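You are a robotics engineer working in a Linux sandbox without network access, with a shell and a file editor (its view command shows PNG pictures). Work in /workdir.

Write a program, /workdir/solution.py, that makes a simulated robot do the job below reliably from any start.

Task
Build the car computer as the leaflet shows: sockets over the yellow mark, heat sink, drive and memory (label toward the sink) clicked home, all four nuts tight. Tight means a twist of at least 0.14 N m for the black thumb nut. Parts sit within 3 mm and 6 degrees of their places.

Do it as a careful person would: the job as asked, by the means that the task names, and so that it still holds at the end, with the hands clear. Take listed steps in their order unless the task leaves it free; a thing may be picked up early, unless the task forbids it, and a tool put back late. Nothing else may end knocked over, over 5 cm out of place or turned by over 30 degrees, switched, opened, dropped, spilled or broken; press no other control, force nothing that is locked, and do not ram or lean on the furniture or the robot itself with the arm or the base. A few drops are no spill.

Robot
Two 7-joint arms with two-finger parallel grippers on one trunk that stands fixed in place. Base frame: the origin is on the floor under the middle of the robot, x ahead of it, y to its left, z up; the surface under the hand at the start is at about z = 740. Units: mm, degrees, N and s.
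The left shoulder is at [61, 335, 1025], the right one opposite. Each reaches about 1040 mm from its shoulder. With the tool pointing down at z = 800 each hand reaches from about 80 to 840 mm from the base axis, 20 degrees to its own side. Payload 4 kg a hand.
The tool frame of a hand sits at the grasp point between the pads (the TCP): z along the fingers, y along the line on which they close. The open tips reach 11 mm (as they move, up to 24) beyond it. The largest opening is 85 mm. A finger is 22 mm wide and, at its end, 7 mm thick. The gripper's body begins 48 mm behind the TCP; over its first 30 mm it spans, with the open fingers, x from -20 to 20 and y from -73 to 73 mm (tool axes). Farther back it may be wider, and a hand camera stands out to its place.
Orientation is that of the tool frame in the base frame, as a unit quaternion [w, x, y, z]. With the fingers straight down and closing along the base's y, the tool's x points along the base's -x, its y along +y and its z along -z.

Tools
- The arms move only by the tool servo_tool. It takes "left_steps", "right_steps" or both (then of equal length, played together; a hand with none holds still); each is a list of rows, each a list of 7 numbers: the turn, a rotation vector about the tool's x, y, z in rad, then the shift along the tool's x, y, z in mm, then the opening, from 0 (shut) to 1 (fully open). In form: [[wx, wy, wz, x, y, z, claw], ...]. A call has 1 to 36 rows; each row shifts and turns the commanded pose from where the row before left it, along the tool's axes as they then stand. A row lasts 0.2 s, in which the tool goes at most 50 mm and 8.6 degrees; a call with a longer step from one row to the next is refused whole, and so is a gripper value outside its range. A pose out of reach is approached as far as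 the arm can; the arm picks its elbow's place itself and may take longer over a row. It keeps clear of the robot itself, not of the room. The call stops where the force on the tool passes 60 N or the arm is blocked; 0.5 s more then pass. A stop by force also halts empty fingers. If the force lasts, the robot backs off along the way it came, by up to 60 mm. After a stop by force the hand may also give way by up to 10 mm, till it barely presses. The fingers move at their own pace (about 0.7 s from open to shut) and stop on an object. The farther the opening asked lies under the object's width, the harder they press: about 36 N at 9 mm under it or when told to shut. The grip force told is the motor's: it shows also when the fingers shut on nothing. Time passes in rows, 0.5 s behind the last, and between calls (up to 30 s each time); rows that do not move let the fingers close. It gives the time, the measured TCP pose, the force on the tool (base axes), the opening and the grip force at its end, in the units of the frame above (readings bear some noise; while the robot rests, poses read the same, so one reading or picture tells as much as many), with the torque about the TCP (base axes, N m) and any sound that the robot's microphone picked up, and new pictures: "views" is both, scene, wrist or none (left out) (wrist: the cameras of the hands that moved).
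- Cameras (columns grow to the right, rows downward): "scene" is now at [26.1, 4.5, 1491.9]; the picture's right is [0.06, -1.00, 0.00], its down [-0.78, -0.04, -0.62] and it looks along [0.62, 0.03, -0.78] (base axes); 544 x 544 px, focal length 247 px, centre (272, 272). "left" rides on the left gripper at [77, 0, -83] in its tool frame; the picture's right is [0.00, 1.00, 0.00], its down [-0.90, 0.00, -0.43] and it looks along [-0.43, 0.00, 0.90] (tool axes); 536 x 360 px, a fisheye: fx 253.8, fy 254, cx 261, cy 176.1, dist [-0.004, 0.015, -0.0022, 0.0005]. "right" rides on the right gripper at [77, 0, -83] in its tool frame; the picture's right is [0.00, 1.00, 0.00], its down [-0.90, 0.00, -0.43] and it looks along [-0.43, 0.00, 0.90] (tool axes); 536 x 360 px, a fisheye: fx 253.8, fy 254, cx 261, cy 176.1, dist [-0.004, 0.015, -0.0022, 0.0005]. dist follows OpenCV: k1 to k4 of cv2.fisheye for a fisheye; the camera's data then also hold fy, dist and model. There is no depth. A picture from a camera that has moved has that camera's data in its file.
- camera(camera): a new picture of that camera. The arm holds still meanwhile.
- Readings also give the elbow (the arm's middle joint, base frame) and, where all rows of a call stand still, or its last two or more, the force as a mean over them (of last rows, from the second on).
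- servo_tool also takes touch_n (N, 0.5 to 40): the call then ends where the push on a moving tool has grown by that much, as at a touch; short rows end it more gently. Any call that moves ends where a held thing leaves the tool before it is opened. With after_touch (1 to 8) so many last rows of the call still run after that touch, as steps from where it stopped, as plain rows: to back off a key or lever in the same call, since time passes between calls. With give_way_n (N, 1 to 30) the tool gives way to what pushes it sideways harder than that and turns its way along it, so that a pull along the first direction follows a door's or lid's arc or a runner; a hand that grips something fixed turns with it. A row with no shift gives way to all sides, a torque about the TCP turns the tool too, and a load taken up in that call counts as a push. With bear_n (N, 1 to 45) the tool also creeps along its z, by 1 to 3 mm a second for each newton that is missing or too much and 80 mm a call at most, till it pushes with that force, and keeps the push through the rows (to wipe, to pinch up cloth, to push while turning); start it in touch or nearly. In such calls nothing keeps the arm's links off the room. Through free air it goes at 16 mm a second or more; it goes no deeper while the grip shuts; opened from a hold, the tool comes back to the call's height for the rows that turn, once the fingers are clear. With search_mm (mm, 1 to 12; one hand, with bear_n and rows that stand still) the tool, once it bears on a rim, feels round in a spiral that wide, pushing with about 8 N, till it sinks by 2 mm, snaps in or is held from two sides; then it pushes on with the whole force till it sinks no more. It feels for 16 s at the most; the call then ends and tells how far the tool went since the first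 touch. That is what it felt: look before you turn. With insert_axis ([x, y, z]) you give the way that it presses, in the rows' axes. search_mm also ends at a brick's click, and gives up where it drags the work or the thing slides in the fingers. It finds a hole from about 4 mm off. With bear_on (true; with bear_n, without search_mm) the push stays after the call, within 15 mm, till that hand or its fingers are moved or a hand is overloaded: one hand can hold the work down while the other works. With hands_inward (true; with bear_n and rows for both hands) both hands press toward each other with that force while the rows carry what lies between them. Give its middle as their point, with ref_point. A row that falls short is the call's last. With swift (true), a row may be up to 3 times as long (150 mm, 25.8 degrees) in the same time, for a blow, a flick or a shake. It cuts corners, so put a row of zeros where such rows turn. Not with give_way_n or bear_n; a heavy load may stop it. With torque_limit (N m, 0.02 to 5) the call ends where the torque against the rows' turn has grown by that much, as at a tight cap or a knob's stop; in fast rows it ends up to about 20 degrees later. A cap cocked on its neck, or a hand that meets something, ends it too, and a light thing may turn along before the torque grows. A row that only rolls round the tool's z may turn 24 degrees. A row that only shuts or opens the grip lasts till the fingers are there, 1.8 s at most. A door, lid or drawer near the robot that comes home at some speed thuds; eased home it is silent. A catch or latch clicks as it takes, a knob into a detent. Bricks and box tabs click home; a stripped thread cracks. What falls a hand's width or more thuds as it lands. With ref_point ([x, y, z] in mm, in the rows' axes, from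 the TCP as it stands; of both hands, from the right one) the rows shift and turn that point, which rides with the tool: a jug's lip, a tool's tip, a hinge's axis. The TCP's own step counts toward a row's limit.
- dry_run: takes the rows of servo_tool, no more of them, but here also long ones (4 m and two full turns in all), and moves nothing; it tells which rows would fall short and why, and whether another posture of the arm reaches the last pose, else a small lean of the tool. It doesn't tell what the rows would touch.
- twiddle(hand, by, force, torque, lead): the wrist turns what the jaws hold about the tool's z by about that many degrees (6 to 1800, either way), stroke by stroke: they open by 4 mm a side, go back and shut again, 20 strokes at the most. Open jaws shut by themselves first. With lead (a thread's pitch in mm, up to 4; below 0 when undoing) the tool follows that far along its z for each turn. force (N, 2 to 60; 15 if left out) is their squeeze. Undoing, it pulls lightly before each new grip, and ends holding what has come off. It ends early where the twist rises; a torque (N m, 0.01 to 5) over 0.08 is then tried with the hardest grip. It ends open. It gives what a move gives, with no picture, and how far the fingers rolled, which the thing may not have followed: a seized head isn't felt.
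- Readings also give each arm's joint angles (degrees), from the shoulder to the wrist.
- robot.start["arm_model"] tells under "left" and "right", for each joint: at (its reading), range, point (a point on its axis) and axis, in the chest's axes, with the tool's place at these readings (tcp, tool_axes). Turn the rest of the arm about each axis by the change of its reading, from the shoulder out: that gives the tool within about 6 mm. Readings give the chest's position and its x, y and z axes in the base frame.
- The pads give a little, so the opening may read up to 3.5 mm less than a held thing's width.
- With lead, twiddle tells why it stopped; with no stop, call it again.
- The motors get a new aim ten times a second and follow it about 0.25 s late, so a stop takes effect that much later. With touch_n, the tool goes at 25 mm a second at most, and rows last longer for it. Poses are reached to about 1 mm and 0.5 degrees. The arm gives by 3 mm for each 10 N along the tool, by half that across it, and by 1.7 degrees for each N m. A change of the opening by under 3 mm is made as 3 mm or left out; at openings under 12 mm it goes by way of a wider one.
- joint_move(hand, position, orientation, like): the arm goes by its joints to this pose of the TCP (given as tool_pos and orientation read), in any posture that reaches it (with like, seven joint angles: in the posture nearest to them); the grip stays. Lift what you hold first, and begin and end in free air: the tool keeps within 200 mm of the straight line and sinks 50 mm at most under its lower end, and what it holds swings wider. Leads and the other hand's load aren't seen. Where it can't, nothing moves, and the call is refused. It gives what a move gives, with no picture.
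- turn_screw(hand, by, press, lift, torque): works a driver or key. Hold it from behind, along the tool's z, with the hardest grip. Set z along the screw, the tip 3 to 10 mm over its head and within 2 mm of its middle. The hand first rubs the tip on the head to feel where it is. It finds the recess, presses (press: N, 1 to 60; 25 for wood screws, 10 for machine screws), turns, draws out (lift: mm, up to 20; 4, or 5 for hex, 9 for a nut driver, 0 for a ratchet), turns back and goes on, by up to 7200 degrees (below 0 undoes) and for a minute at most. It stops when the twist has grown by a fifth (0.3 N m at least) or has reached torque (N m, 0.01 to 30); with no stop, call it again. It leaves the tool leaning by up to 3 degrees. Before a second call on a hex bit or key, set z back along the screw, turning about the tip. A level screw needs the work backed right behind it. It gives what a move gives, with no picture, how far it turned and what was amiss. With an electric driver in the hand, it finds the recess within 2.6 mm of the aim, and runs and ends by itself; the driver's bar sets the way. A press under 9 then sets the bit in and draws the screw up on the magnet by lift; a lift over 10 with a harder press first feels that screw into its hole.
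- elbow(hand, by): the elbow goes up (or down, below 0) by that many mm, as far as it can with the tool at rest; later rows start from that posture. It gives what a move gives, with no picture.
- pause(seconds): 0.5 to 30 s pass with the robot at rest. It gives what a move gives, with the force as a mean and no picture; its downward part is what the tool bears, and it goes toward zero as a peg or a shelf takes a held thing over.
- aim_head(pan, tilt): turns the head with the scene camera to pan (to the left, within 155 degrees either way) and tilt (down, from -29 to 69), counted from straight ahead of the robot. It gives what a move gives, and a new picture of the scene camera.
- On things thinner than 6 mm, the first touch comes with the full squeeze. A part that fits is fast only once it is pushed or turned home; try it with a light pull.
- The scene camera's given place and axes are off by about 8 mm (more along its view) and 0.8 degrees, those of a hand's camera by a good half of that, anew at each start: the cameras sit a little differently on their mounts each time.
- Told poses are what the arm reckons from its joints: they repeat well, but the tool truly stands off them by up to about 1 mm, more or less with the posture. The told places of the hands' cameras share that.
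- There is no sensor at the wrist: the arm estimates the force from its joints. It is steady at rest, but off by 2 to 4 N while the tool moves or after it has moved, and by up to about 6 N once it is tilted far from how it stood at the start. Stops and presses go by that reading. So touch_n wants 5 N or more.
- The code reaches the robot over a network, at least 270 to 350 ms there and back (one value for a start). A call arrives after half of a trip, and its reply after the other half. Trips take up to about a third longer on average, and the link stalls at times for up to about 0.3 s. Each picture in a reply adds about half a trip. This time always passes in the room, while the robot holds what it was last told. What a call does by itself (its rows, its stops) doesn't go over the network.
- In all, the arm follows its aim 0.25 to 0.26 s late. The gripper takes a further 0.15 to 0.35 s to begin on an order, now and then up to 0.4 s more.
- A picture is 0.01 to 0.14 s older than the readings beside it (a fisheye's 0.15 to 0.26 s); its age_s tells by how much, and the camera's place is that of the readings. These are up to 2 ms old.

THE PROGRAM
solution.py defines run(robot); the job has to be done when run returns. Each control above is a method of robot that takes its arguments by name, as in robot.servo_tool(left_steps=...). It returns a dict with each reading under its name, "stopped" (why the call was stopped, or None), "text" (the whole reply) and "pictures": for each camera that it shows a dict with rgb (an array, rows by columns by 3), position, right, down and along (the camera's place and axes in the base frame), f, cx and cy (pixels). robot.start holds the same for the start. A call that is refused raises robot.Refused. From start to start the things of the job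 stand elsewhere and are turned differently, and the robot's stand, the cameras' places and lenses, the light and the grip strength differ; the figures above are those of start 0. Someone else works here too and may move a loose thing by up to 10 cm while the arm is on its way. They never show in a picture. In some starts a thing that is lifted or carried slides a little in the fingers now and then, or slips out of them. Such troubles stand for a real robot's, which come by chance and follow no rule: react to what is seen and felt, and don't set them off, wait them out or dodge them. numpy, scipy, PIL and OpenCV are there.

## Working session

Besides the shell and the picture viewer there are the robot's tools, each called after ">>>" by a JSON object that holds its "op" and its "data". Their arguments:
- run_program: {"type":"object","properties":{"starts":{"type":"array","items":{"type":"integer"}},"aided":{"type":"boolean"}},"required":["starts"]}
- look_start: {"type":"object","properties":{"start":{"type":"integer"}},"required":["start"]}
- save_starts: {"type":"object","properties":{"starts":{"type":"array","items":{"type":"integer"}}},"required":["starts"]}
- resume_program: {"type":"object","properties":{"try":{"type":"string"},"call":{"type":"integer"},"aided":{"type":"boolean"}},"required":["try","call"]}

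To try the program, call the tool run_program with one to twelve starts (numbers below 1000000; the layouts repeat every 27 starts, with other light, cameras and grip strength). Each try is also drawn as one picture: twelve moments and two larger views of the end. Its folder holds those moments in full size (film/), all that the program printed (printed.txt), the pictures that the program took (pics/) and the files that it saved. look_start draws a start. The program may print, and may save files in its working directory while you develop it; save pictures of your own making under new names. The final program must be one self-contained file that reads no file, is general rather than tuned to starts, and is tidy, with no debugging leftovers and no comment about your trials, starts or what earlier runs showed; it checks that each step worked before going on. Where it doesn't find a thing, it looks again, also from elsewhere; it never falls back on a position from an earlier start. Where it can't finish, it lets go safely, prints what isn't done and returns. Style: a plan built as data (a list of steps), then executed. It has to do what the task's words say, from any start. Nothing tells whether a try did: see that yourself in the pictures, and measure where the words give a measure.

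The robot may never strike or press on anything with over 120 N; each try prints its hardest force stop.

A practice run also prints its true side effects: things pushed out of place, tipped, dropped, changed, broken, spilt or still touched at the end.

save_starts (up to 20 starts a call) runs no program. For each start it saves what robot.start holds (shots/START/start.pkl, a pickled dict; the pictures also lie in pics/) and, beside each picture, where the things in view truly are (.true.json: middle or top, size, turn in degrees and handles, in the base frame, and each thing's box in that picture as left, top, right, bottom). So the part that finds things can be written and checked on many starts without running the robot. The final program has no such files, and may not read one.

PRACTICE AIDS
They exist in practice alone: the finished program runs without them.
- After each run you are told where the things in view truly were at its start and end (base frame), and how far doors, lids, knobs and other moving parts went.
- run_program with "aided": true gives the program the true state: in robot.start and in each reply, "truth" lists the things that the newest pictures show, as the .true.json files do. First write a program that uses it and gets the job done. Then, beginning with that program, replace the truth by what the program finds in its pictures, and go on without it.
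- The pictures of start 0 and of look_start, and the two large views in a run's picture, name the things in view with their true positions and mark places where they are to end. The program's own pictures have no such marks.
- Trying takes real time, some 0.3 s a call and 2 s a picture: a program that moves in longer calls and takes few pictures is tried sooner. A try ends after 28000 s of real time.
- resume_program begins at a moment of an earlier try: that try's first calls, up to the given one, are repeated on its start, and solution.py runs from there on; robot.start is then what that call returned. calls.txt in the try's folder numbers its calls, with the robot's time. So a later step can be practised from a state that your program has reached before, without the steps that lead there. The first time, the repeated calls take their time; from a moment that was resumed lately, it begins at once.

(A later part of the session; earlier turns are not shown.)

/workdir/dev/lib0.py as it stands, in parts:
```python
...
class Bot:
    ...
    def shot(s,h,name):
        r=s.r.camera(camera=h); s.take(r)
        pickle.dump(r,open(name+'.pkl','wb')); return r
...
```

View /workdir/v/a.png

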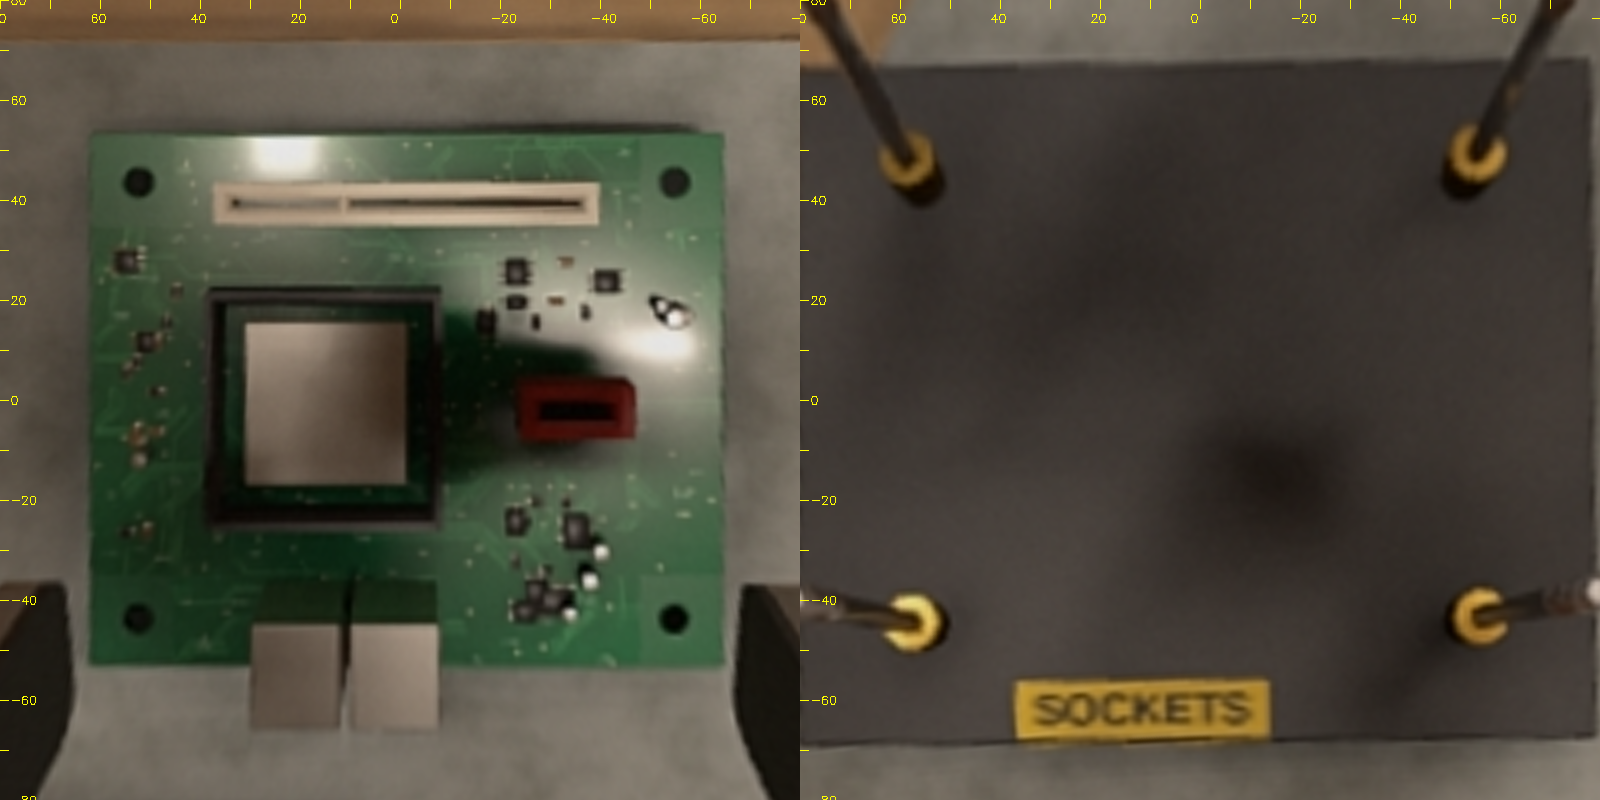

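```bash
cd /workdir; mkdir -p src; cat > src/01_geom.py <<'E'
# ---------------------------------------------------------------- geometry

UP = np.array([0.0, 0.0, 1.0])


def unit(v):
    v = np.asarray(v, float)
    return v / np.maximum(np.linalg.norm(v, axis=-1, keepdims=True), 1e-9)


def wrap(angle):
    return (angle + 180.0) % 360.0 - 180.0


def frame(at=(0, 0, 0), turn=None):
    """A 4 x 4 pose from a place and a rotation matrix."""
    pose = np.eye(4)
    pose[:3, 3] = at
    if turn is not None:
        pose[:3, :3] = turn
    return pose


def spin(axis, degrees):
    return cv2.Rodrigues(unit(axis) * math.radians(degrees))[0]


def rotation(vector):
    """The rotation matrix of a rotation vector in degrees."""
    return cv2.Rodrigues(np.radians(np.asarray(vector, float)))[0]


def rotation_vector(turn):
    return Rotation.from_matrix(turn).as_rotvec(degrees=True)


def swing(a, b):
    """The shortest rotation that takes direction a to direction b."""
    a, b = unit(a), unit(b)
    axis = np.cross(a, b)
    if np.linalg.norm(axis) < 1e-9:
        return np.eye(3) if a @ b > 0 else spin(np.cross(a, [0.6, 0.8, 0.0]), 180)
    return spin(axis, angle_between(a, b))


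def angle_between(a, b):
    return math.degrees(math.acos(np.clip(unit(a) @ unit(b), -1, 1)))


def inverse(pose):
    return frame(-pose[:3, :3].T @ pose[:3, 3], pose[:3, :3].T)


def apply(pose, points):
    return np.asarray(points, float) @ pose[:3, :3].T + pose[:3, 3]


def shifted(pose, by):
    return frame(pose[:3, 3] + by, pose[:3, :3])


def raised(pose, height):
    return shifted(pose, height * UP)


def nudged(pose, step):
    """The pose shifted by step[:3] and turned about its origin by step[3:], in its own axes."""
    return pose @ frame(step[:3], rotation(step[3:6]))


def heading(v):
    return math.degrees(math.atan2(v[1], v[0]))


def tilt_of(pose):
    return angle_between(pose[:3, 2], UP)


def flat(x, y, z, yaw):
    return frame((x, y, z), spin(UP, yaw))


def gap(a, b):
    """Distance and angle between two poses."""
    return (np.linalg.norm(a[:3, 3] - b[:3, 3]),
            np.linalg.norm(rotation_vector(a[:3, :3].T @ b[:3, :3])))


E
cat > src/00_head.py <<'E'
import math

import cv2
import numpy as np
from scipy.optimize import least_squares
from scipy.spatial.transform import Rotation

E
cat > src/02_shapes.py <<'E'
# ---------------------------------------------------------------- shapes

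# How the log of (red, green, blue) changes on stepping onto a thing of each colour.
TINTS = {
    "dark": (-0.33, -0.33, -0.33), "light": (0.33, 0.33, 0.33), "green": (-0.8, 1.0, -0.2),
    "brass": (0.5, 0.5, -1.0), "red": (1.0, -0.6, -0.4), "blue": (-1.0, 0.0, 0.8),
    "not green": (0.8, -1.0, 0.2), "any": (0.0, 0.0, 0.0),
}


def steps_along(length, pitch=2.0):
    count = max(3, min(24, int(length / pitch)))
    return (np.arange(count) + 0.5) / count


class Box:
    """A block between two corners. With no height it is a rectangular mark on a top face."""

    def __init__(self, low, high, tint=None):
        self.low, self.high, self.tint = np.array(low, float), np.array(high, float), tint

    def outline(self, eye):
        """Points, tangents and inward directions of the outline as seen from eye."""
        bounds, middle, found = (self.low, self.high), (self.low + self.high) / 2, []
        faces = (eye < self.low, eye > self.high)
        if self.low[2] == self.high[2] and not faces[1][2]:
            return found
        for k in range(3):
            i, j, length = (k + 1) % 3, (k + 2) % 3, self.high[k] - self.low[k]
            for a, b in ((0, 0), (0, 1), (1, 0), (1, 1)):
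                front_i = faces[a][i] and (self.low[2] < self.high[2] or i == 2)
                front_j = faces[b][j] and (self.low[2] < self.high[2] or j == 2)
                if length < 2.5 or front_i == front_j:
                    continue
                share = steps_along(length)
                points = np.tile(middle, (len(share), 1))
                points[:, i], points[:, j] = bounds[a][i], bounds[b][j]
                points[:, k] = self.low[k] + 0.6 + share * (length - 1.2)
                inward = middle - points
                inward[:, k] = 0
                found.append((points, np.tile(np.eye(3)[k], (len(share), 1)), unit(inward)))
        return found

    def blocks(self, eye, points, margin):
        """Whether the block, grown by margin, lies between eye and each point."""
        ray = points - eye
        ray[np.abs(ray) < 1e-9] = 1e-9
        a, b = (self.low - margin - eye) / ray, (self.high + margin - eye) / ray
        enter, leave = np.minimum(a, b).max(1), np.maximum(a, b).min(1)
        return (enter < leave) & (enter < 1) & (leave > 0) & (self.high[2] > self.low[2])

    def corners(self):
        return np.array([(x, y, z) for x in (self.low[0], self.high[0])
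                         for y in (self.low[1], self.high[1]) for z in (self.low[2], self.high[2])])

    def distance(self, points):
        beyond = np.maximum(self.low - points, points - self.high)
        return np.linalg.norm(np.maximum(beyond, 0), axis=1) + np.minimum(beyond.max(1), 0)


class Rod:
    """An upright cylinder. With no height it is a round mark or a hole's rim on a top face."""

    def __init__(self, x, y, radius, z0, z1, tint=None):
        self.middle, self.radius, self.z0, self.z1, self.tint = np.array([x, y], float), radius, z0, z1, tint

    def ring(self, z, count):
        angle = np.arange(count) * 2 * math.pi / count
        outward = np.c_[np.cos(angle), np.sin(angle), np.zeros(count)]
        return np.r_[self.middle, z] + self.radius * outward, outward

    def outline(self, eye):
        found, centre = [], np.r_[self.middle, (self.z0 + self.z1) / 2]
        for z, cap_seen in ((self.z1, eye[2] > self.z1), (self.z0, eye[2] < self.z0)):
            points, outward = self.ring(z, 32 if self.radius > 5 else 20)
            if self.z0 == self.z1:
                return [(points, np.cross(UP, outward), -outward)] if cap_seen else []
            keep = (((eye - points) * outward).sum(1) > 0) != cap_seen
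            found.append((points[keep], np.cross(UP, outward[keep]), unit(centre - points[keep])))
        away = eye[:2] - self.middle
        if np.hypot(*away) > 1.5 * self.radius and self.z1 - self.z0 > 3:
            half = math.acos(self.radius / np.hypot(*away))
            z = self.z0 + steps_along(self.z1 - self.z0) * (self.z1 - self.z0)
            for angle in (math.atan2(away[1], away[0]) + half, math.atan2(away[1], away[0]) - half):
                outward = np.tile([math.cos(angle), math.sin(angle), 0.0], (len(z), 1))
                points = np.c_[np.tile(self.middle, (len(z), 1)), z] + self.radius * outward
                found.append((points, np.tile(UP, (len(z), 1)), -outward))
        return found

    def blocks(self, eye, points, margin):
        ray, start = points - eye, eye[:2] - self.middle
        ray[np.abs(ray) < 1e-9] = 1e-9
        a, b = (ray[:, :2] ** 2).sum(1), ray[:, :2] @ start
        square = b * b - a * (start @ start - (self.radius + margin) ** 2)
        root = np.sqrt(np.maximum(square, 0))
        low, high = (self.z0 - margin - eye[2]) / ray[:, 2], (self.z1 + margin - eye[2]) / ray[:, 2]
        enter = np.maximum((-b - root) / a, np.minimum(low, high))
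        leave = np.minimum((-b + root) / a, np.maximum(low, high))
        return (square > 0) & (enter < leave) & (enter < 1) & (leave > 0) & (self.z1 > self.z0)

    def corners(self):
        return np.r_[self.ring(self.z0, 16)[0], self.ring(self.z1, 16)[0]]

    def distance(self, points):
        beyond = np.c_[np.hypot(*(points[:, :2] - self.middle).T) - self.radius,
                       np.maximum(self.z0 - points[:, 2], points[:, 2] - self.z1)]
        return np.linalg.norm(np.maximum(beyond, 0), axis=1) + np.minimum(beyond.max(1), 0)


def hidden(solids, pose, eye, points, margin):
    """Which points the solids at this pose hide from the eye (all in the base frame)."""
    back = inverse(pose)
    eye, points = apply(back, eye), apply(back, points)
    blocked = np.zeros(len(points), bool)
    for solid in solids:
        blocked |= solid.blocks(eye, points, margin)
    return blocked


def corners_of(solids):
    return np.concatenate([solid.corners() for solid in solids])


def tip_reach(opening):
    """How far the finger tips reach beyond the TCP at this opening."""
    return math.sqrt(57.15 ** 2 - (opening / 2 - 5.4) ** 2) - 32.7


def gripper_solids(opening):
    """The gripper in its tool frame: pads, finger links, body, wrist and camera."""
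    half, tip = opening / 2, tip_reach(opening)
    solids = [Box((-20, -48, -80), (20, 48, -48)), Rod(0, 0, 46, -320, -78), Box((55, -48, -112), (100, 48, -86))]
    for side in (1, -1):
        for width, inner, outer, z0, z1 in ((11, half, half + 7.5, tip - 38, tip),
                                            (8, half + 5, half + 14, tip - 38, tip - 12),
                                            (14, half + 1, half + 32, tip - 58, tip - 36),
                                            (20, min(half, 14), max(half + 31, 62), -80, tip - 52)):
            y0, y1 = sorted((side * inner, side * outer))
            solids.append(Box((-width, y0, z0), (width, y1, z1)))
    return solids


E
cat > src/03_vision.py <<'E'
# ---------------------------------------------------------------- pictures and edge fitting

# The hand camera's nominal pose in the tool frame.
CAMERA_IN_TOOL = frame((77.0, 0.0, -82.5), spin((0, 1, 0), -25.5) @ spin(UP, 90))


class Shot:
    """A hand camera's picture. `mount` is the camera's own correction, shared by all its shots."""

    def __init__(self, picture, mount, opening):
        u, _, vt = np.linalg.svd(np.array([picture["right"], picture["down"], picture["along"]]).T)
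        self.told = frame(picture["position"], u @ vt)
        self.tool = self.told @ inverse(CAMERA_IN_TOOL)
        self.mount, self.opening = mount, opening
        self.focus = np.array([picture["f"], picture["fy"]])
        self.centre = np.array([picture["cx"], picture["cy"]])
        self.lens = np.r_[picture["dist"][::-1], 1.0]
        self.image = cv2.GaussianBlur(np.asarray(picture["rgb"], np.float32), (0, 0), 0.6)
        self.covers = [(gripper_solids(opening)[:1] + gripper_solids(opening)[3:], self.tool)]

    @property
    def pose(self):
        return nudged(self.told, self.mount)

    def pixels(self, local):
        """Where points given in the camera's frame show."""
        radius = np.maximum(np.hypot(local[..., 0], local[..., 1]), 1e-9)
        angle = np.arctan2(radius, local[..., 2])
        scale = angle * np.polyval(self.lens, angle * angle) / radius
        return local[..., :2] * scale[..., None] * self.focus + self.centre

    def project(self, points):
        return self.pixels(apply(inverse(self.pose), points))

    def rays(self, pixels):
        xy = (np.asarray(pixels, float) - self.centre) / self.focus
        radius = np.maximum(np.linalg.norm(xy, axis=-1, keepdims=True), 1e-9)
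        angle = radius
        for _ in range(4):
            angle = radius / np.polyval(self.lens, angle * angle)
        return np.concatenate([xy / radius * np.sin(angle), np.cos(angle)], -1) @ self.pose[:3, :3].T

    def on_level(self, pixels, z):
        """Where the rays of these pixels meet the level z."""
        rays, eye = self.rays(pixels), self.pose[:3, 3]
        return eye + rays * (z - eye[2]) / np.minimum(rays[..., 2:], -1e-3)

    def sees(self, points, covers=(), margin=2.0):
        """Which points lie in the picture and are not behind the gripper or another cover."""
        pixels = self.project(points)
        size = np.array(self.image.shape[1::-1])
        seen = ((pixels > 5) & (pixels < size - 6)).all(1) & (np.hypot(*(pixels - self.centre).T) < 255)
        for solids, pose in [*self.covers, *covers]:
            seen &= ~hidden(solids, pose, self.pose[:3, 3], points, margin)
        return seen


def sample(image, pixels):
    pixels = pixels.astype(np.float32)
    return cv2.remap(image, pixels[..., 0], pixels[..., 1], cv2.INTER_CUBIC, borderMode=cv2.BORDER_REPLICATE)


class Edges:
    """The picture's edges that lie nearest to a thing's outline at a guessed pose."""

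    def __init__(self, shot, solids, pose, reach, covers=()):
        eye = shot.pose[:3, 3]
        pieces = [(*piece, np.tile(TINTS[solid.tint], (len(piece[0]), 1)))
                  for solid in solids if solid.tint for piece in solid.outline(apply(inverse(pose), eye))]
        points, tangents, inward, tints = (np.concatenate(column) for column in zip(*pieces))
        world = apply(pose, points)
        keep = shot.sees(world, covers) & ~hidden(solids, pose, eye, world, -0.15)
        points, tangents, inward, tints = points[keep], tangents[keep], inward[keep], tints[keep]
        self.shot, self.expected = shot, len(points)
        self.points, self.pixels, self.normals = np.zeros((0, 3)), np.zeros((0, 2)), np.zeros((0, 2))
        if not len(points):
            return
        pixels = shot.project(world[keep])
        along = unit(shot.project(apply(pose, points + 0.1 * tangents)) - pixels)
        normals = along[:, ::-1] * (1, -1)
        normals *= np.sign(((shot.project(apply(pose, points + 0.1 * inward)) - pixels) * normals).sum(1))[:, None]
        offsets = np.arange(-reach - 2, reach + 2.01, 0.5)
        line = pixels[:, None] + offsets[:, None] * normals[:, None]
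        colours = sum(sample(shot.image, line + k * along[:, None]) for k in (-0.8, 0, 0.8)) / 3
        slope = np.linalg.norm(colours[:, 4:-2] - colours[:, 2:-4], axis=2)
        logs = np.log(np.maximum(colours, 0) + 8)
        change = logs[:, 6:] - logs[:, :-6]
        score = np.where(tints.any(1)[:, None], (change * tints[:, None]).sum(2), np.abs(change).mean(2))
        offsets = offsets[3:-3]
        peak = np.zeros(slope.shape, bool)
        peak[:, 1:-1] = (slope[:, 1:-1] >= slope[:, :-2]) & (slope[:, 1:-1] > slope[:, 2:])
        score = np.where(peak & (score > 0.07) & (slope > 2.5),
                         np.sqrt(np.abs(score) * slope) * np.exp(-0.5 * (offsets / (reach + 0.5)) ** 2), 0)
        rows = np.flatnonzero(score.max(1) > 0)
        best = score[rows].argmax(1)
        before, at, after = slope[rows, best - 1], slope[rows, best], slope[rows, best + 1]
        shift = offsets[best] + 0.25 * (before - after) / np.minimum(before - 2 * at + after, -1e-6)
        self.points, self.normals = points[rows], normals[rows]
        self.pixels = pixels[rows] + shift[:, None] * normals[rows]

    def misses(self, pose):
        """How many pixels the outline at this pose lies off each edge."""
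        return ((self.shot.project(apply(pose, self.points)) - self.pixels) * self.normals).sum(1)


def solve(misses, start, prior, softness, rounds=3):
    """Robust Gauss-Newton: small misses(x) in pixels, against the pull of prior(x) in sigmas."""
    x, probes = np.array(start, float), np.eye(len(start)) * 1e-3
    for _ in range(rounds):
        miss, pull = misses(x), prior(x)
        weight = 1 / (1 + (miss / softness) ** 2) / max(softness, 0.7) ** 2
        slopes = np.array([misses(x + probe) - miss for probe in probes]) / 1e-3
        pulls = np.array([prior(x + probe) - pull for probe in probes]) / 1e-3
        x -= np.linalg.solve((slopes * weight) @ slopes.T + pulls @ pulls.T + 1e-6 * np.eye(len(x)),
                             (slopes * weight) @ miss + pulls @ pull)
    return x


def fit(solids, guess, shots, slack, reaches=(6, 4, 2.5, 1.5, 1.5), covers=(), anchor=None):
    """The pose that lays the solids' outlines on the pictures' edges, and the share that matches.

    slack: how far (mm and degrees, in the thing's axes) it may plausibly be from anchor or guess.
    """
    pose, back = guess, inverse(guess if anchor is None else anchor)

    def prior(step):
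        offset = back @ nudged(pose, step)
        return np.r_[offset[:3, 3], np.degrees(cv2.Rodrigues(offset[:3, :3])[0].ravel())] / slack

    for reach in reaches:
        edges = [Edges(shot, solids, pose, reach, covers) for shot in shots]
        pose = nudged(pose, solve(lambda step: np.concatenate([e.misses(nudged(pose, step)) for e in edges]),
                                  np.zeros(6), prior, reach / 3))
    close = sum((np.abs(e.misses(pose)) < 0.9).sum() for e in edges)
    return pose, close / max(sum(e.expected for e in edges), 25)


E
cat > dev/env.py <<'E'
import glob,pickle,sys,os
_ns=globals()
for _f in sorted(glob.glob('/workdir/src/*.py')):
    exec(compile(open(_f).read(),_f,'exec'),_ns)
def draw(shot,items,scale=3,crop=None,reach=1.5,flip=False):
    im=cv2.resize(np.clip(shot.image,0,255).astype(np.uint8)[:,:,::-1],None,fx=scale,fy=scale,interpolation=cv2.INTER_CUBIC)
    allp=[]
    for solids,pose in items:
        eye=shot.pose[:3,3]
        pts=np.concatenate([p[0] for s in solids if s.tint for p in s.outline(apply(inverse(pose),eye))])
        w=apply(pose,pts); k=~hidden(solids,pose,eye,w,-.15); w=w[k]; vis=shot.sees(w)
        for p,v in zip(shot.project(w),vis):
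            q=(p+.5)*scale-.5; allp.append(q)
            if abs(q).max()<1e4: cv2.circle(im,(int(round(q[0]*16)),int(round(q[1]*16))),14,(0,255,255) if v else (255,0,255),-1,cv2.LINE_AA,4)
    if crop:
        allp=np.array(allp); c=(allp.min(0)+allp.max(0))/2
        im=cv2.getRectSubPix(im,(crop[0],crop[1]),(float(c[0]),float(c[1])))
    return im
def grid(ims,n):
    ims=list(ims)
    while len(ims)%n: ims.append(np.zeros_like(ims[0]))
    return np.vstack([np.hstack(ims[i:i+n]) for i in range(0,len(ims),n)])
E
cat > dev/meas1.py <<'E'
import sys; sys.path.insert(0,'/workdir/dev')
from env import *
V=pickle.load(open('runs/005_start1/views.pkl','rb'))
M={'left':np.array([1.45,-2.9,3.5,-.17,.40,-.38]),'right':np.array([.3,-2.7,.6,-.13,-.18,.33])}
S=[Shot(v['pic'],M[v['hand']],85) for v in V]
C4=[(a,b) for a in(1,-1) for b in (1,-1)]
def board(p):
    return [Box((-p['bx'],-p['by'],-1.6),(p['bx'],p['by'],0)),Box((-p['bx'],-p['by'],0),(p['bx'],p['by'],0),'green')]+[Rod(a*44,b*54,p['hr'],0,0,'not green') for a,b in C4]+[
      Box((p['fx']-p['fh'],p['fy']-p['fh'],0),(p['fx']+p['fh'],p['fy']+p['fh'],p['fz']),'dark'),
      Box((p['mx']-p['mw'],p['my']-p['ml'],0),(p['mx']+p['mw'],p['my']+p['ml'],p['mz']),'light'),
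      Box((p['rx']-p['rw'],p['ry']-p['rl'],0),(p['rx']+p['rw'],p['ry']+p['rl'],p['rz']),'red'),
      Box((p['sx0'],p['sy0'],0),(p['sx1'],p['sy1'],p['sz']),'any')]
pb=dict(bx=54,by=64,hr=3.1,fx=0,fy=16,fh=23,fz=7,mx=40,my=0,mw=4,ml=37.5,mz=7,rx=0,ry=-33,rw=5,rl=11,rz=8,sx0=-55,sx1=-36,sy0=-6,sy1=28,sz=16)
def base(p):
    return [Box((-p['bx'],-p['by'],-4),(p['bx'],p['by'],0),'dark'),Box((p['lx0'],p['ly0'],0),(p['lx1'],p['ly1'],0),'brass')]+[Rod(a*p['sx'],b*p['sy'],p['r'],0,p['h'],'brass') for a,b in C4]+[Rod(a*p['sx'],b*p['sy'],p['sr'],p['h'],p['H'],'any') for a,b in C4]
pa=dict(bx=68,by=80,lx0=-67.5,lx1=-56,ly0=-14,ly1=36,sx=44,sy=54,r=5,h=8,sr=2,H=70)
def measure(jobs,mounts,iters=(4,3,2,1.5,1.5,1.5)):
    # jobs: [fn,params,pose,shots,fixed]
    for reach in iters:
        E=[[Edges(s,j[0](j[1]),j[2],reach) for s in j[3]] for j in jobs]
        # sensitivity of each sample to each shape parameter, by nearest outline point
        D=[]
        for j,es in zip(jobs,E):
            keys=[k for k in j[1] if k not in j[4]]; dj=[]
            for e in es:
                eye=apply(inverse(j[2]),e.shot.pose[:3,3])
                def pts(p): return np.concatenate([q[0] for s in j[0](p) if s.tint for q in s.outline(eye)])
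                P0=pts(j[1]); idx=np.array([np.argmin(((P0-q)**2).sum(1)) for q in e.points],int)
                d=[]
                for k in keys:
                    for h in (1e-4,-1e-4):
                        P1=pts({**j[1],k:j[1][k]+h})
                        if len(P1)==len(P0): d.append((P1-P0)[idx]/h); break
                    else: d.append(np.zeros((len(idx),3)))
                dj.append(np.array(d).reshape(len(keys),len(idx),3))
            D.append((keys,dj))
        m0={h:M[h].copy() for h in mounts}
        n=6*len(mounts)+sum(6+len(d[0]) for d in D)
        def res(x):
            o=0; r=[]
            for h in mounts: M[h][:]=m0[h]+x[o:o+6]; o+=6
            for j,es,(keys,dj) in zip(jobs,E,D):
                pose=nudged(j[2],x[o:o+6]); o+=6; dp=x[o:o+len(keys)]; o+=len(keys)
                for e,d in zip(es,dj):
                    r.append(((e.shot.project(apply(pose,e.points+np.einsum('k,knj->nj',dp,d)))-e.pixels)*e.normals).sum(1))
            return np.concatenate(r)
        x=solve(res,np.zeros(n),lambda x:x/3,reach/3,4); r=res(x); o=6*len(mounts)
        for j,(keys,_) in zip(jobs,D):
            j[2]=nudged(j[2],x[o:o+6]); o+=6
            for k in keys: j[1][k]+=x[o]; o+=1
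    print('median miss',np.median(abs(r)).round(3),{h:M[h].round(2).tolist() for h in mounts})
    for j in jobs: print(j[2][:3,3].round(2),rotation_vector(j[2][:3,:3]).round(2),{k:round(float(v),2) for k,v in j[1].items()})
if __name__=='__main__':
    jb=[board,pb,flat(791.5,137,763.6,0),[S[i] for i in (3,4,5,6,9,10,11,12,13,15,16)],[]]
    jb[2],q=fit(board(pb),jb[2],jb[3],[5]*6); print(q)
    measure([jb],['left'])
    for s in jb[3]:
        p,q=fit(board(pb),jb[2],[s],[5]*6,(2,1.5,1.5)); print((p[:3,3]-jb[2][:3,3]).round(2),rotation_vector(p[:3,:3]@jb[2][:3,:3].T).round(2),round(q,2))
    ja=[base,pa,flat(678,-69,756,118),[S[i] for i in (22,24,25,26,30,31,32,33,35,41)],[]]
    ja[2],q=fit(base(pa),ja[2],ja[3],[5]*6); print(q)
    measure([ja],['right'])
    cv2.imwrite('v/a.png',grid([draw(S[i],[(board(pb),jb[2])],3,(800,700)) for i in (4,13)]+[draw(S[i],[(base(pa),ja[2])],2.5,(800,700)) for i in (24,31)],2))
    pickle.dump((M,jb[2],ja[2]),open('dev/m1.pkl','wb'))
E
python3 dev/meas1.py
```

```text
0.7497787610619469
median miss 0.251 {'left': [1.29, -3.28, 3.28, -0.29, 0.48, -0.35]}
[790.54 136.65 762.22] [-0.09 -0.14 -0.1 ] {'bx': 54.14, 'by': 64.14, 'hr': 2.87, 'fx': 0.22, 'fy': 15.96, 'fh': 23.0, 'fz': 5.95, 'mx': 40.13, 'my': 0.05, 'mw': 4.06, 'ml': 37.09, 'mz': 7.49, 'rx': 0.17, 'ry': -33.12, 'rw': 4.87, 'rl': 10.89, 'rz': 8.84, 'sx0': -54.58, 'sx1': -36.31, 'sy0': -6.06, 'sy1': 28.06, 'sz': 16.35}
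[ 0.04 -0.03 -0.02] [-0.22 -0.12  0.06] 0.63
[-0.03  0.17 -0.09] [-0.19 -0.04 -0.  ] 0.7
[-0.01 -0.08  0.21] [ 0.02 -0.11  0.05] 0.73
[0.14 0.06 0.03] [-0.08 -0.09 -0.  ] 0.76
[0.01 0.09 0.36] [-0.42 -0.27  0.01] 0.66
[-0.07 -0.09 -0.08] [ 0.09 -0.05 -0.03] 0.86
[ 0.09  0.01 -0.22] [-0.13 -0.03 -0.02] 0.85
[-0.1  -0.09  0.32] [0.13 0.06 0.04] 0.87
[-0.39  0.02  0.19] [0.08 0.19 0.08] 0.7
[-0.66  0.12  0.64] [ 0.02  0.   -0.09] 0.79
[ 0.02  0.06 -0.23] [0.23 0.06 0.05] 0.81
0.6465177398160316
median miss 0.365 {'right': [-0.53, -1.63, -0.09, 0.27, -0.05, 0.41]}
[677.06 -70.05 756.81] [  0.42   0.21 118.51] {'bx': 67.86, 'by': 79.92, 'lx0': -67.09, 'lx1': -55.64, 'ly0': -14.53, 'ly1': 35.85, 'sx': 44.03, 'sy': 53.97, 'r': 4.75, 'h': 9.64, 'sr': 2.09, 'H': 67.63}
```

View /workdir/v/a.png

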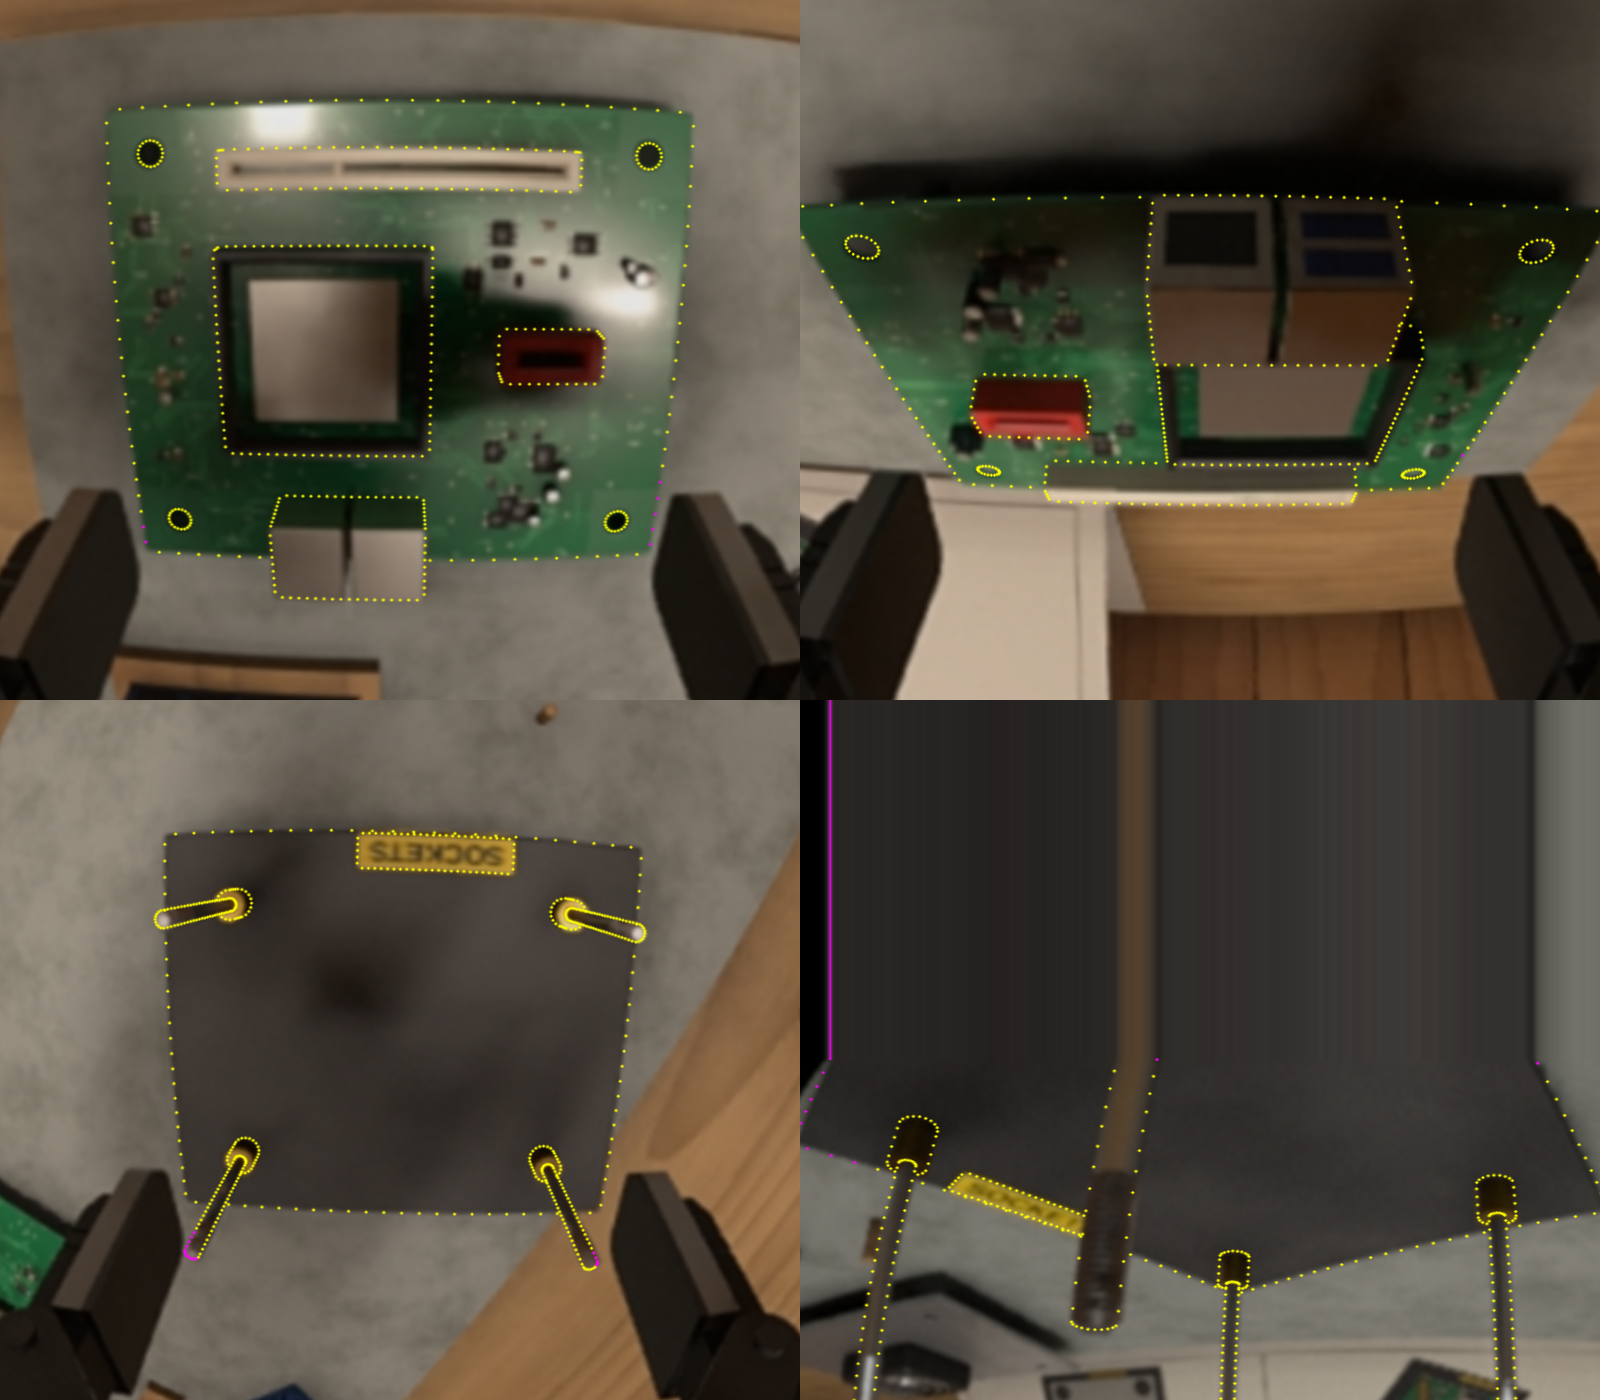

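```bash
cd /workdir; sed -i 's/Box((55, -48, -112), (100, 48, -86))/Box((55, -48, -112), (101, 48, -76))/' src/02_shapes.py
cat > src/04_parts.py <<'E'
# ---------------------------------------------------------------- the kit
# Plates and board: origin amid the holes on the top face, sockets and yellow mark toward -x.

STUDS = [(44.0, 54.0), (44.0, -54.0), (-44.0, 54.0), (-44.0, -54.0)]
STUD_TOP = 70.0

BASE = [Box((-68, -80, -4), (68, 80, 0), "dark"), Box((-67, -14.5, 0), (-55.6, 36, 0), "brass"),
        *[Rod(x, y, 4.8, 0, 10) for x, y in STUDS], *[Rod(x, y, 4.8, 10, 10, "brass") for x, y in STUDS],
        *[Rod(x, y, 2.1, 10, STUD_TOP - 1, "any") for x, y in STUDS]]
BOARD = [Box((-54, -64, -1.6), (54, 64, 0)), Box((-54.1, -64.1, 0), (54.1, 64.1, 0), "green"),
         *[Rod(x, y, 2.9, 0, 0, "not green") for x, y in STUDS],
         Box((-23, -7, 0), (23, 39, 6), "dark"), Box((36, -37, 0), (44, 37, 7.5), "light"),
         Box((-4.9, -43.9, 0), (4.9, -22.1, 9), "red"), Box((-54.7, -6, 0), (-36.3, 28, 16.3), "any")]


E
cat > src/06_arm.py <<'E'
# ---------------------------------------------------------------- arms

FINGERS_DOWN = np.diag([-1.0, 1.0, -1.0])


def tool_pose(at, yaw, lean=(0, 0, 0)):
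    """Fingers down, turned by yaw (0: camera toward the robot), then leant by a rotation vector."""
    return frame(at, rotation(lean) @ spin(UP, yaw) @ FINGERS_DOWN)


def yaw_and_lean(pose):
    lean = swing(-UP, pose[:3, 2])
    return heading((lean.T @ pose[:3, :3] @ FINGERS_DOWN)[:, 0]), rotation_vector(lean)


class Arm:
    def __init__(self, robot, name, readings):
        self.robot, self.name, self.readings = robot, name, readings
        model = robot.start["arm_model"][name]
        joints = np.array(model["point"])
        self.shoulder = joints[1] + robot.start["chest position"]
        self.upper, self.fore = (np.linalg.norm(joints[i + 2] - joints[i]) for i in (1, 3))
        self.hand = np.linalg.norm(model["tcp"] - joints[5])
        self.side = 1 if name == "left" else -1
        self.mount, self.bias = np.zeros(6), np.zeros(3)
        self.claw = min(85.0, self.opening)

    def read(self, key):
        return np.array(self.readings[f"{self.name}_{key}"], float)

    @property
    def opening(self):
        return float(self.read("grip_width"))

    @property
    def pose(self):
        w, x, y, z = self.read("orientation")
        return frame(self.read("tool_pos") + self.bias, Rotation.from_quat([x, y, z, w]).as_matrix())

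    def call(self, control, **arguments):
        reply = getattr(self.robot, control)(**arguments)
        self.readings.update(reply)
        return reply

    def posture(self, pose):
        """Joint angles that reach the pose with the elbow up, and the reach to spare."""
        wrist = pose[:3, 3] - self.hand * pose[:3, 2] - self.shoulder
        span, bearing = np.linalg.norm(wrist), heading(wrist)
        spare = self.upper + self.fore - span
        span = min(span, self.upper + self.fore - 0.01)
        elbow = math.degrees(math.acos(np.clip((span ** 2 - self.upper ** 2 - self.fore ** 2)
                                               / (2 * self.upper * self.fore), -1, 1)))
        lift = angle_between(UP, wrist) - math.degrees(math.asin(self.fore * math.sin(math.radians(elbow)) / span))
        across = spin(UP, bearing)[:, 1]
        forearm = spin(across, lift + elbow) @ UP
        hinge = unit(np.cross(forearm, pose[:3, 2]))
        twist = math.degrees(math.atan2(np.cross(across, hinge) @ forearm, across @ hinge))
        roll = math.degrees(math.atan2(np.cross(-hinge, pose[:3, 1]) @ pose[:3, 2], -hinge @ pose[:3, 1]))
        return np.array([-self.side * bearing, lift, 0, elbow, self.side * twist,
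                         angle_between(forearm, pose[:3, 2]), self.side * roll]), spare

    def bearing(self, point):
        return heading(np.asarray(point) - self.shoulder)

    def turned(self, pose):
        """The yaw counted on from the wrist's middle, so that paths keep off the wrist's stop."""
        yaw, lean = yaw_and_lean(pose)
        middle = self.bearing(pose[:3, 3] - self.hand * pose[:3, 2]) + 180
        return middle + wrap(yaw - middle), lean

    def rows(self, poses, speed=40.0, turn=8.0):
        rows, last = [], self.pose
        for goal in poses:
            (yaw0, lean0), (yaw1, lean1) = self.turned(last), self.turned(goal)
            if gap(last, goal)[1] < 10:
                yaw1 = yaw0 + wrap(yaw1 - yaw0)
            start, way = last[:3, 3], goal[:3, 3] - last[:3, 3]
            angle = abs(yaw1 - yaw0) + np.linalg.norm(lean1 - lean0)
            count = max(1, math.ceil(max(np.linalg.norm(way) / speed, angle / turn)))
            for share in np.arange(1, count + 1) / count:
                pose = tool_pose(start + share * way, yaw0 + share * (yaw1 - yaw0), lean0 + share * (lean1 - lean0))
                step = inverse(last) @ pose
                rows.append([*np.radians(rotation_vector(step[:3, :3])).tolist(), *step[:3, 3].tolist(),
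                             self.claw / 85])
                last = pose
        return rows

    def play(self, rows, **options):
        for first in range(0, len(rows), 36):
            reply = self.call("servo_tool", **{f"{self.name}_steps": rows[first:first + 36]}, views="none", **options)
            if reply["stopped"]:
                break
        return reply

    def still(self, count=1):
        return [[0.0] * 6 + [self.claw / 85]] * count

    def move(self, *poses, speed=40.0, turn=8.0, **options):
        return self.play(self.rows(poses, speed, turn), **options)

    def grip(self, opening):
        self.claw = float(opening)
        self.play(self.still())
        return self.opening

    def look(self):
        shot = Shot(self.call("camera", camera=self.name)["pictures"][self.name], self.mount, self.opening)
        self.bias = shot.tool[:3, 3] - self.read("tool_pos")
        return shot


E
cat > dev/mk.sh <<'E'
#!/bin/bash
# usage: mk.sh experiment.py
cat /workdir/src/*.py $1 > /workdir/solution.py; python3 -m py_compile /workdir/solution.py; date
E
chmod +x dev/mk.sh
cat > dev/e1.py <<'E'
import pickle
def short(r,h):
    t=[l for l in r['text'].split('\n') if not l.startswith(('left_','right_','chest','head','t:'))]
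    return f"t={r.get('t')} {r.get(h+'_tool_pos')} F={r.get(h+'_ft_force')} T={r.get(h+'_wrist_torque')} w={r.get(h+'_grip_width')} gf={r.get(h+'_finger_force')} stop={r['stopped']} {t}"
def run(robot):
    rd=dict(robot.start); L=Arm(robot,'left',rd); R=Arm(robot,'right',rd); V=[]
    L.move(tool_pose((450,330,1000),160))
    g=tool_pose((560,-90,900),180)
    print(robot.dry_run(right_steps=R.rows([g])[:36]))
    print(robot.dry_run(right_steps=[[0,0,0,-900,0,0,1]]))
    r=R.move(g); print(short(r,'right'), R.read('joint angles'), R.posture(R.pose))
    for i in range(2): print(short(R.play(R.still(2)),'right'))
    for i in range(3): print(short(R.move(g),'right'),gap(R.pose,g))
    for i in range(4): print('step .3',short(R.play([[0,0,0,.3,0,0,1]]),'right'))
    for i in range(4): print('step -.3',short(R.play([[0,0,0,-.3,0,0,1]]),'right'))
    for w in (85,60,46,22,12,0):
        R.grip(w); V.append((R.call('camera',camera='right')['pictures']['right'],R.opening))
    for w in (0,46,85):
        R.grip(w)
        R.move(tool_pose((690,-30,900),180),tool_pose((690,-30,790),180)) if w==0 else R.move(tool_pose((690,-30,790),180))
        print('before',short(R.call('pause',seconds=.5),'right'))
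        r=R.move(tool_pose((690,-30,750),180),speed=2,touch_n=6); print(w,short(r,'right'))
        print('after',short(R.call('pause',seconds=.5),'right'))
        R.move(tool_pose((690,-30,790),180))
    R.grip(30)
    yaw=141
    R.move(tool_pose((690,-30,900),180),tool_pose((544,-32,900),yaw))
    R.move(tool_pose((544,-32,797),yaw),speed=15); R.move(tool_pose((544,-32,797),yaw))
    print('before',short(R.call('pause',seconds=.5),'right'))
    R.grip(0); print('gripped',short(R.call('pause',seconds=.5),'right'))
    V.append((R.call('camera',camera='right')['pictures']['right'],R.opening))
    print(short(R.move(tool_pose((544,-32,850),yaw),speed=8),'right')); print('lifted',short(R.call('pause',seconds=1),'right'))
    V.append((R.call('camera',camera='right')['pictures']['right'],R.opening))
    print(short(R.move(tool_pose((600,-20,850),yaw+45),speed=10,turn=3),'right'))
    V.append((R.call('camera',camera='right')['pictures']['right'],R.opening))
    print(short(R.move(tool_pose((600,-20,790),yaw+45),speed=4,touch_n=8),'right'))
    V.append((R.call('camera',camera='right')['pictures']['right'],R.opening))
    R.grip(30); R.move(raised(R.pose,100))
    pickle.dump(V,open('views.pkl','wb'))
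E
dev/mk.sh dev/e1.py
```

```text
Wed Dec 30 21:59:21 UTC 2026
```

>>> {"op": "run_program", "data": {"starts": [3], "aided": true}}

```text
start 3: the program ran to its end; ended at 101 s after 64 calls; force stops 0; side effects: none; picture: runs/006_start3/film.png
truly, at the start (base frame, mm): computer base plate middle [588.0, 22.0, 789.0], turned -90.0 degrees; main board middle [672.0, 222.0, 771.0], turned -90.0 degrees; top plate with fan middle [673.0, -178.0, 771.0], turned -90.0 degrees; brass spacer middle [510.0, -130.0, 774.0], turned 116.0 degrees; brass spacer middle [431.0, -29.0, 762.0], turned -175.0 degrees; brass spacer middle [440.0, 32.0, 746.0], turned -88.0 degrees; brass spacer middle [435.0, -87.0, 762.0], turned -145.0 degrees; blue heat sink middle [502.0, 334.0, 761.0], turned -135.0 degrees; blue memory card middle [568.0, 267.0, 768.0], turned -90.0 degrees; red flash drive middle [508.0, 267.0, 771.0], turned -90.0 degrees; black thumb nut middle [570.0, -296.0, 747.0], turned -33.0 degrees; black thumb nut middle [433.0, -191.0, 747.0], turned 140.0 degrees; black thumb nut middle [501.0, -298.0, 747.0], turned -121.0 degrees; black thumb nut middle [450.0, -322.0, 747.0], turned -29.0 degrees; grey work board middle [608.0, 22.0, 753.0], turned -90.0 degrees; computer leaflet middle [874.0, 28.0, 873.0], turned -92.0 degrees
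truly, at the end (base frame, mm): computer base plate middle [592.0, 50.0, 789.0], turned -43.0 degrees; main board middle [673.0, 222.0, 771.0], turned -90.0 degrees; top plate with fan middle [673.0, -178.0, 771.0], turned -90.0 degrees; brass spacer middle [510.0, -130.0, 774.0], turned 116.0 degrees; brass spacer middle [431.0, -29.0, 762.0], turned -175.0 degrees; brass spacer middle [440.0, 32.0, 746.0], turned -88.0 degrees; brass spacer middle [435.0, -87.0, 762.0], turned -145.0 degrees; blue heat sink middle [502.0, 334.0, 761.0], turned -135.0 degrees; blue memory card middle [568.0, 267.0, 768.0], turned -90.0 degrees; red flash drive middle [508.0, 267.0, 771.0], turned -90.0 degrees; black thumb nut middle [570.0, -296.0, 747.0], turned -33.0 degrees; black thumb nut middle [433.0, -191.0, 747.0], turned 140.0 degrees; black thumb nut middle [501.0, -298.0, 747.0], turned -121.0 degrees; black thumb nut middle [450.0, -322.0, 747.0], turned -29.0 degrees; grey work board middle [608.0, 22.0, 753.0], turned -90.0 degrees; computer leaflet middle [874.0, 28.0, 873.0], turned -92.0 degrees
t=53.2 [690.2, -30.5, 789.8] F=[0.1, 1.6, -1.0] T=[-0.1, 0.19, 0.03] w=45.8 gf=0.1 stop=None []
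46 t=56.1 [689.7, -30.6, 773.5] F=[0.8, -0.2, 2.5] T=[0.15, 0.2, 0.19] w=45.8 gf=0.0 stop=stopped in row 10 (right hand): the force on the tool changed by as much as was asked; the commanded pose now lies on the row's line, as far along as the tool got ["right joints allow a turn about the tool's z of: [160.0, -210.0]", "stopped in row 10 (right hand): the force on the tool changed by as much as was asked; the commanded pose now lies on the row's line, as far along as the tool got"]
after t=57.5 [689.8, -30.4, 773.5] F=[1.1, 0.1, 1.9] T=[0.13, 0.19, 0.19] w=45.8 gf=0.1 stop=None []
before t=62.8 [689.3, -30.7, 789.9] F=[0.8, 0.4, 0.8] T=[0.05, 0.22, 0.39] w=84.7 gf=0.1 stop=None []
85 t=67.1 [689.7, -30.0, 762.9] F=[-0.5, 0.6, 2.1] T=[-0.02, 0.17, 0.23] w=85.0 gf=0.2 stop=stopped in row 17 (right hand): the force on the tool changed by as much as was asked; the commanded pose now lies on the row's line, as far along as the tool got ["right joints allow a turn about the tool's z of: [160.0, -210.0]", "stopped in row 17 (right hand): the force on the tool changed by as much as was asked; the commanded pose now lies on the row's line, as far along as the tool got"]
after t=68.5 [689.9, -29.9, 763.0] F=[0.2, 0.8, 1.5] T=[0.0, 0.18, 0.25] w=85.0 gf=0.0 stop=None []
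before t=79.2 [544.6, -31.1, 796.9] F=[0.6, -0.4, 0.2] T=[0.24, 0.23, 0.22] w=30.1 gf=0.1 stop=None []
gripped t=82.3 [544.2, -32.1, 797.8] F=[0.3, -0.4, 2.4] T=[0.28, 0.09, 0.19] w=4.5 gf=41.0 stop=None []
t=85.2 [543.5, -32.2, 849.0] F=[0.4, 0.8, -8.3] T=[-0.48, 0.49, 0.01] w=4.5 gf=41.1 stop=None ["right joints allow a turn about the tool's z of: [140.0, -280.0]"]
lifted t=87.0 [543.6, -32.0, 848.9] F=[0.4, 0.8, -8.1] T=[-0.47, 0.47, 0.02] w=4.5 gf=41.2 stop=None []
t=92.0 [600.4, -19.9, 851.0] F=[0.7, 1.6, -7.6] T=[-0.65, 0.04, 0.28] w=4.5 gf=42.1 stop=None ["right joints allow a turn about the tool's z of: [170.0, -230.0]"]
t=96.9 [600.5, -19.8, 797.9] F=[1.5, 1.0, -4.1] T=[-0.28, 0.04, 0.2] w=4.5 gf=41.7 stop=stopped in row 16 (right hand): the force on the tool changed by as much as was asked; the commanded pose now lies on the row's line, as far along as the tool got ["right joints allow a turn about the tool's z of: [180.0, -230.0]", "stopped in row 16 (right hand): the force on the tool changed by as much as was asked; the commanded pose now lies on the row's line, as far along as the tool got"]
```

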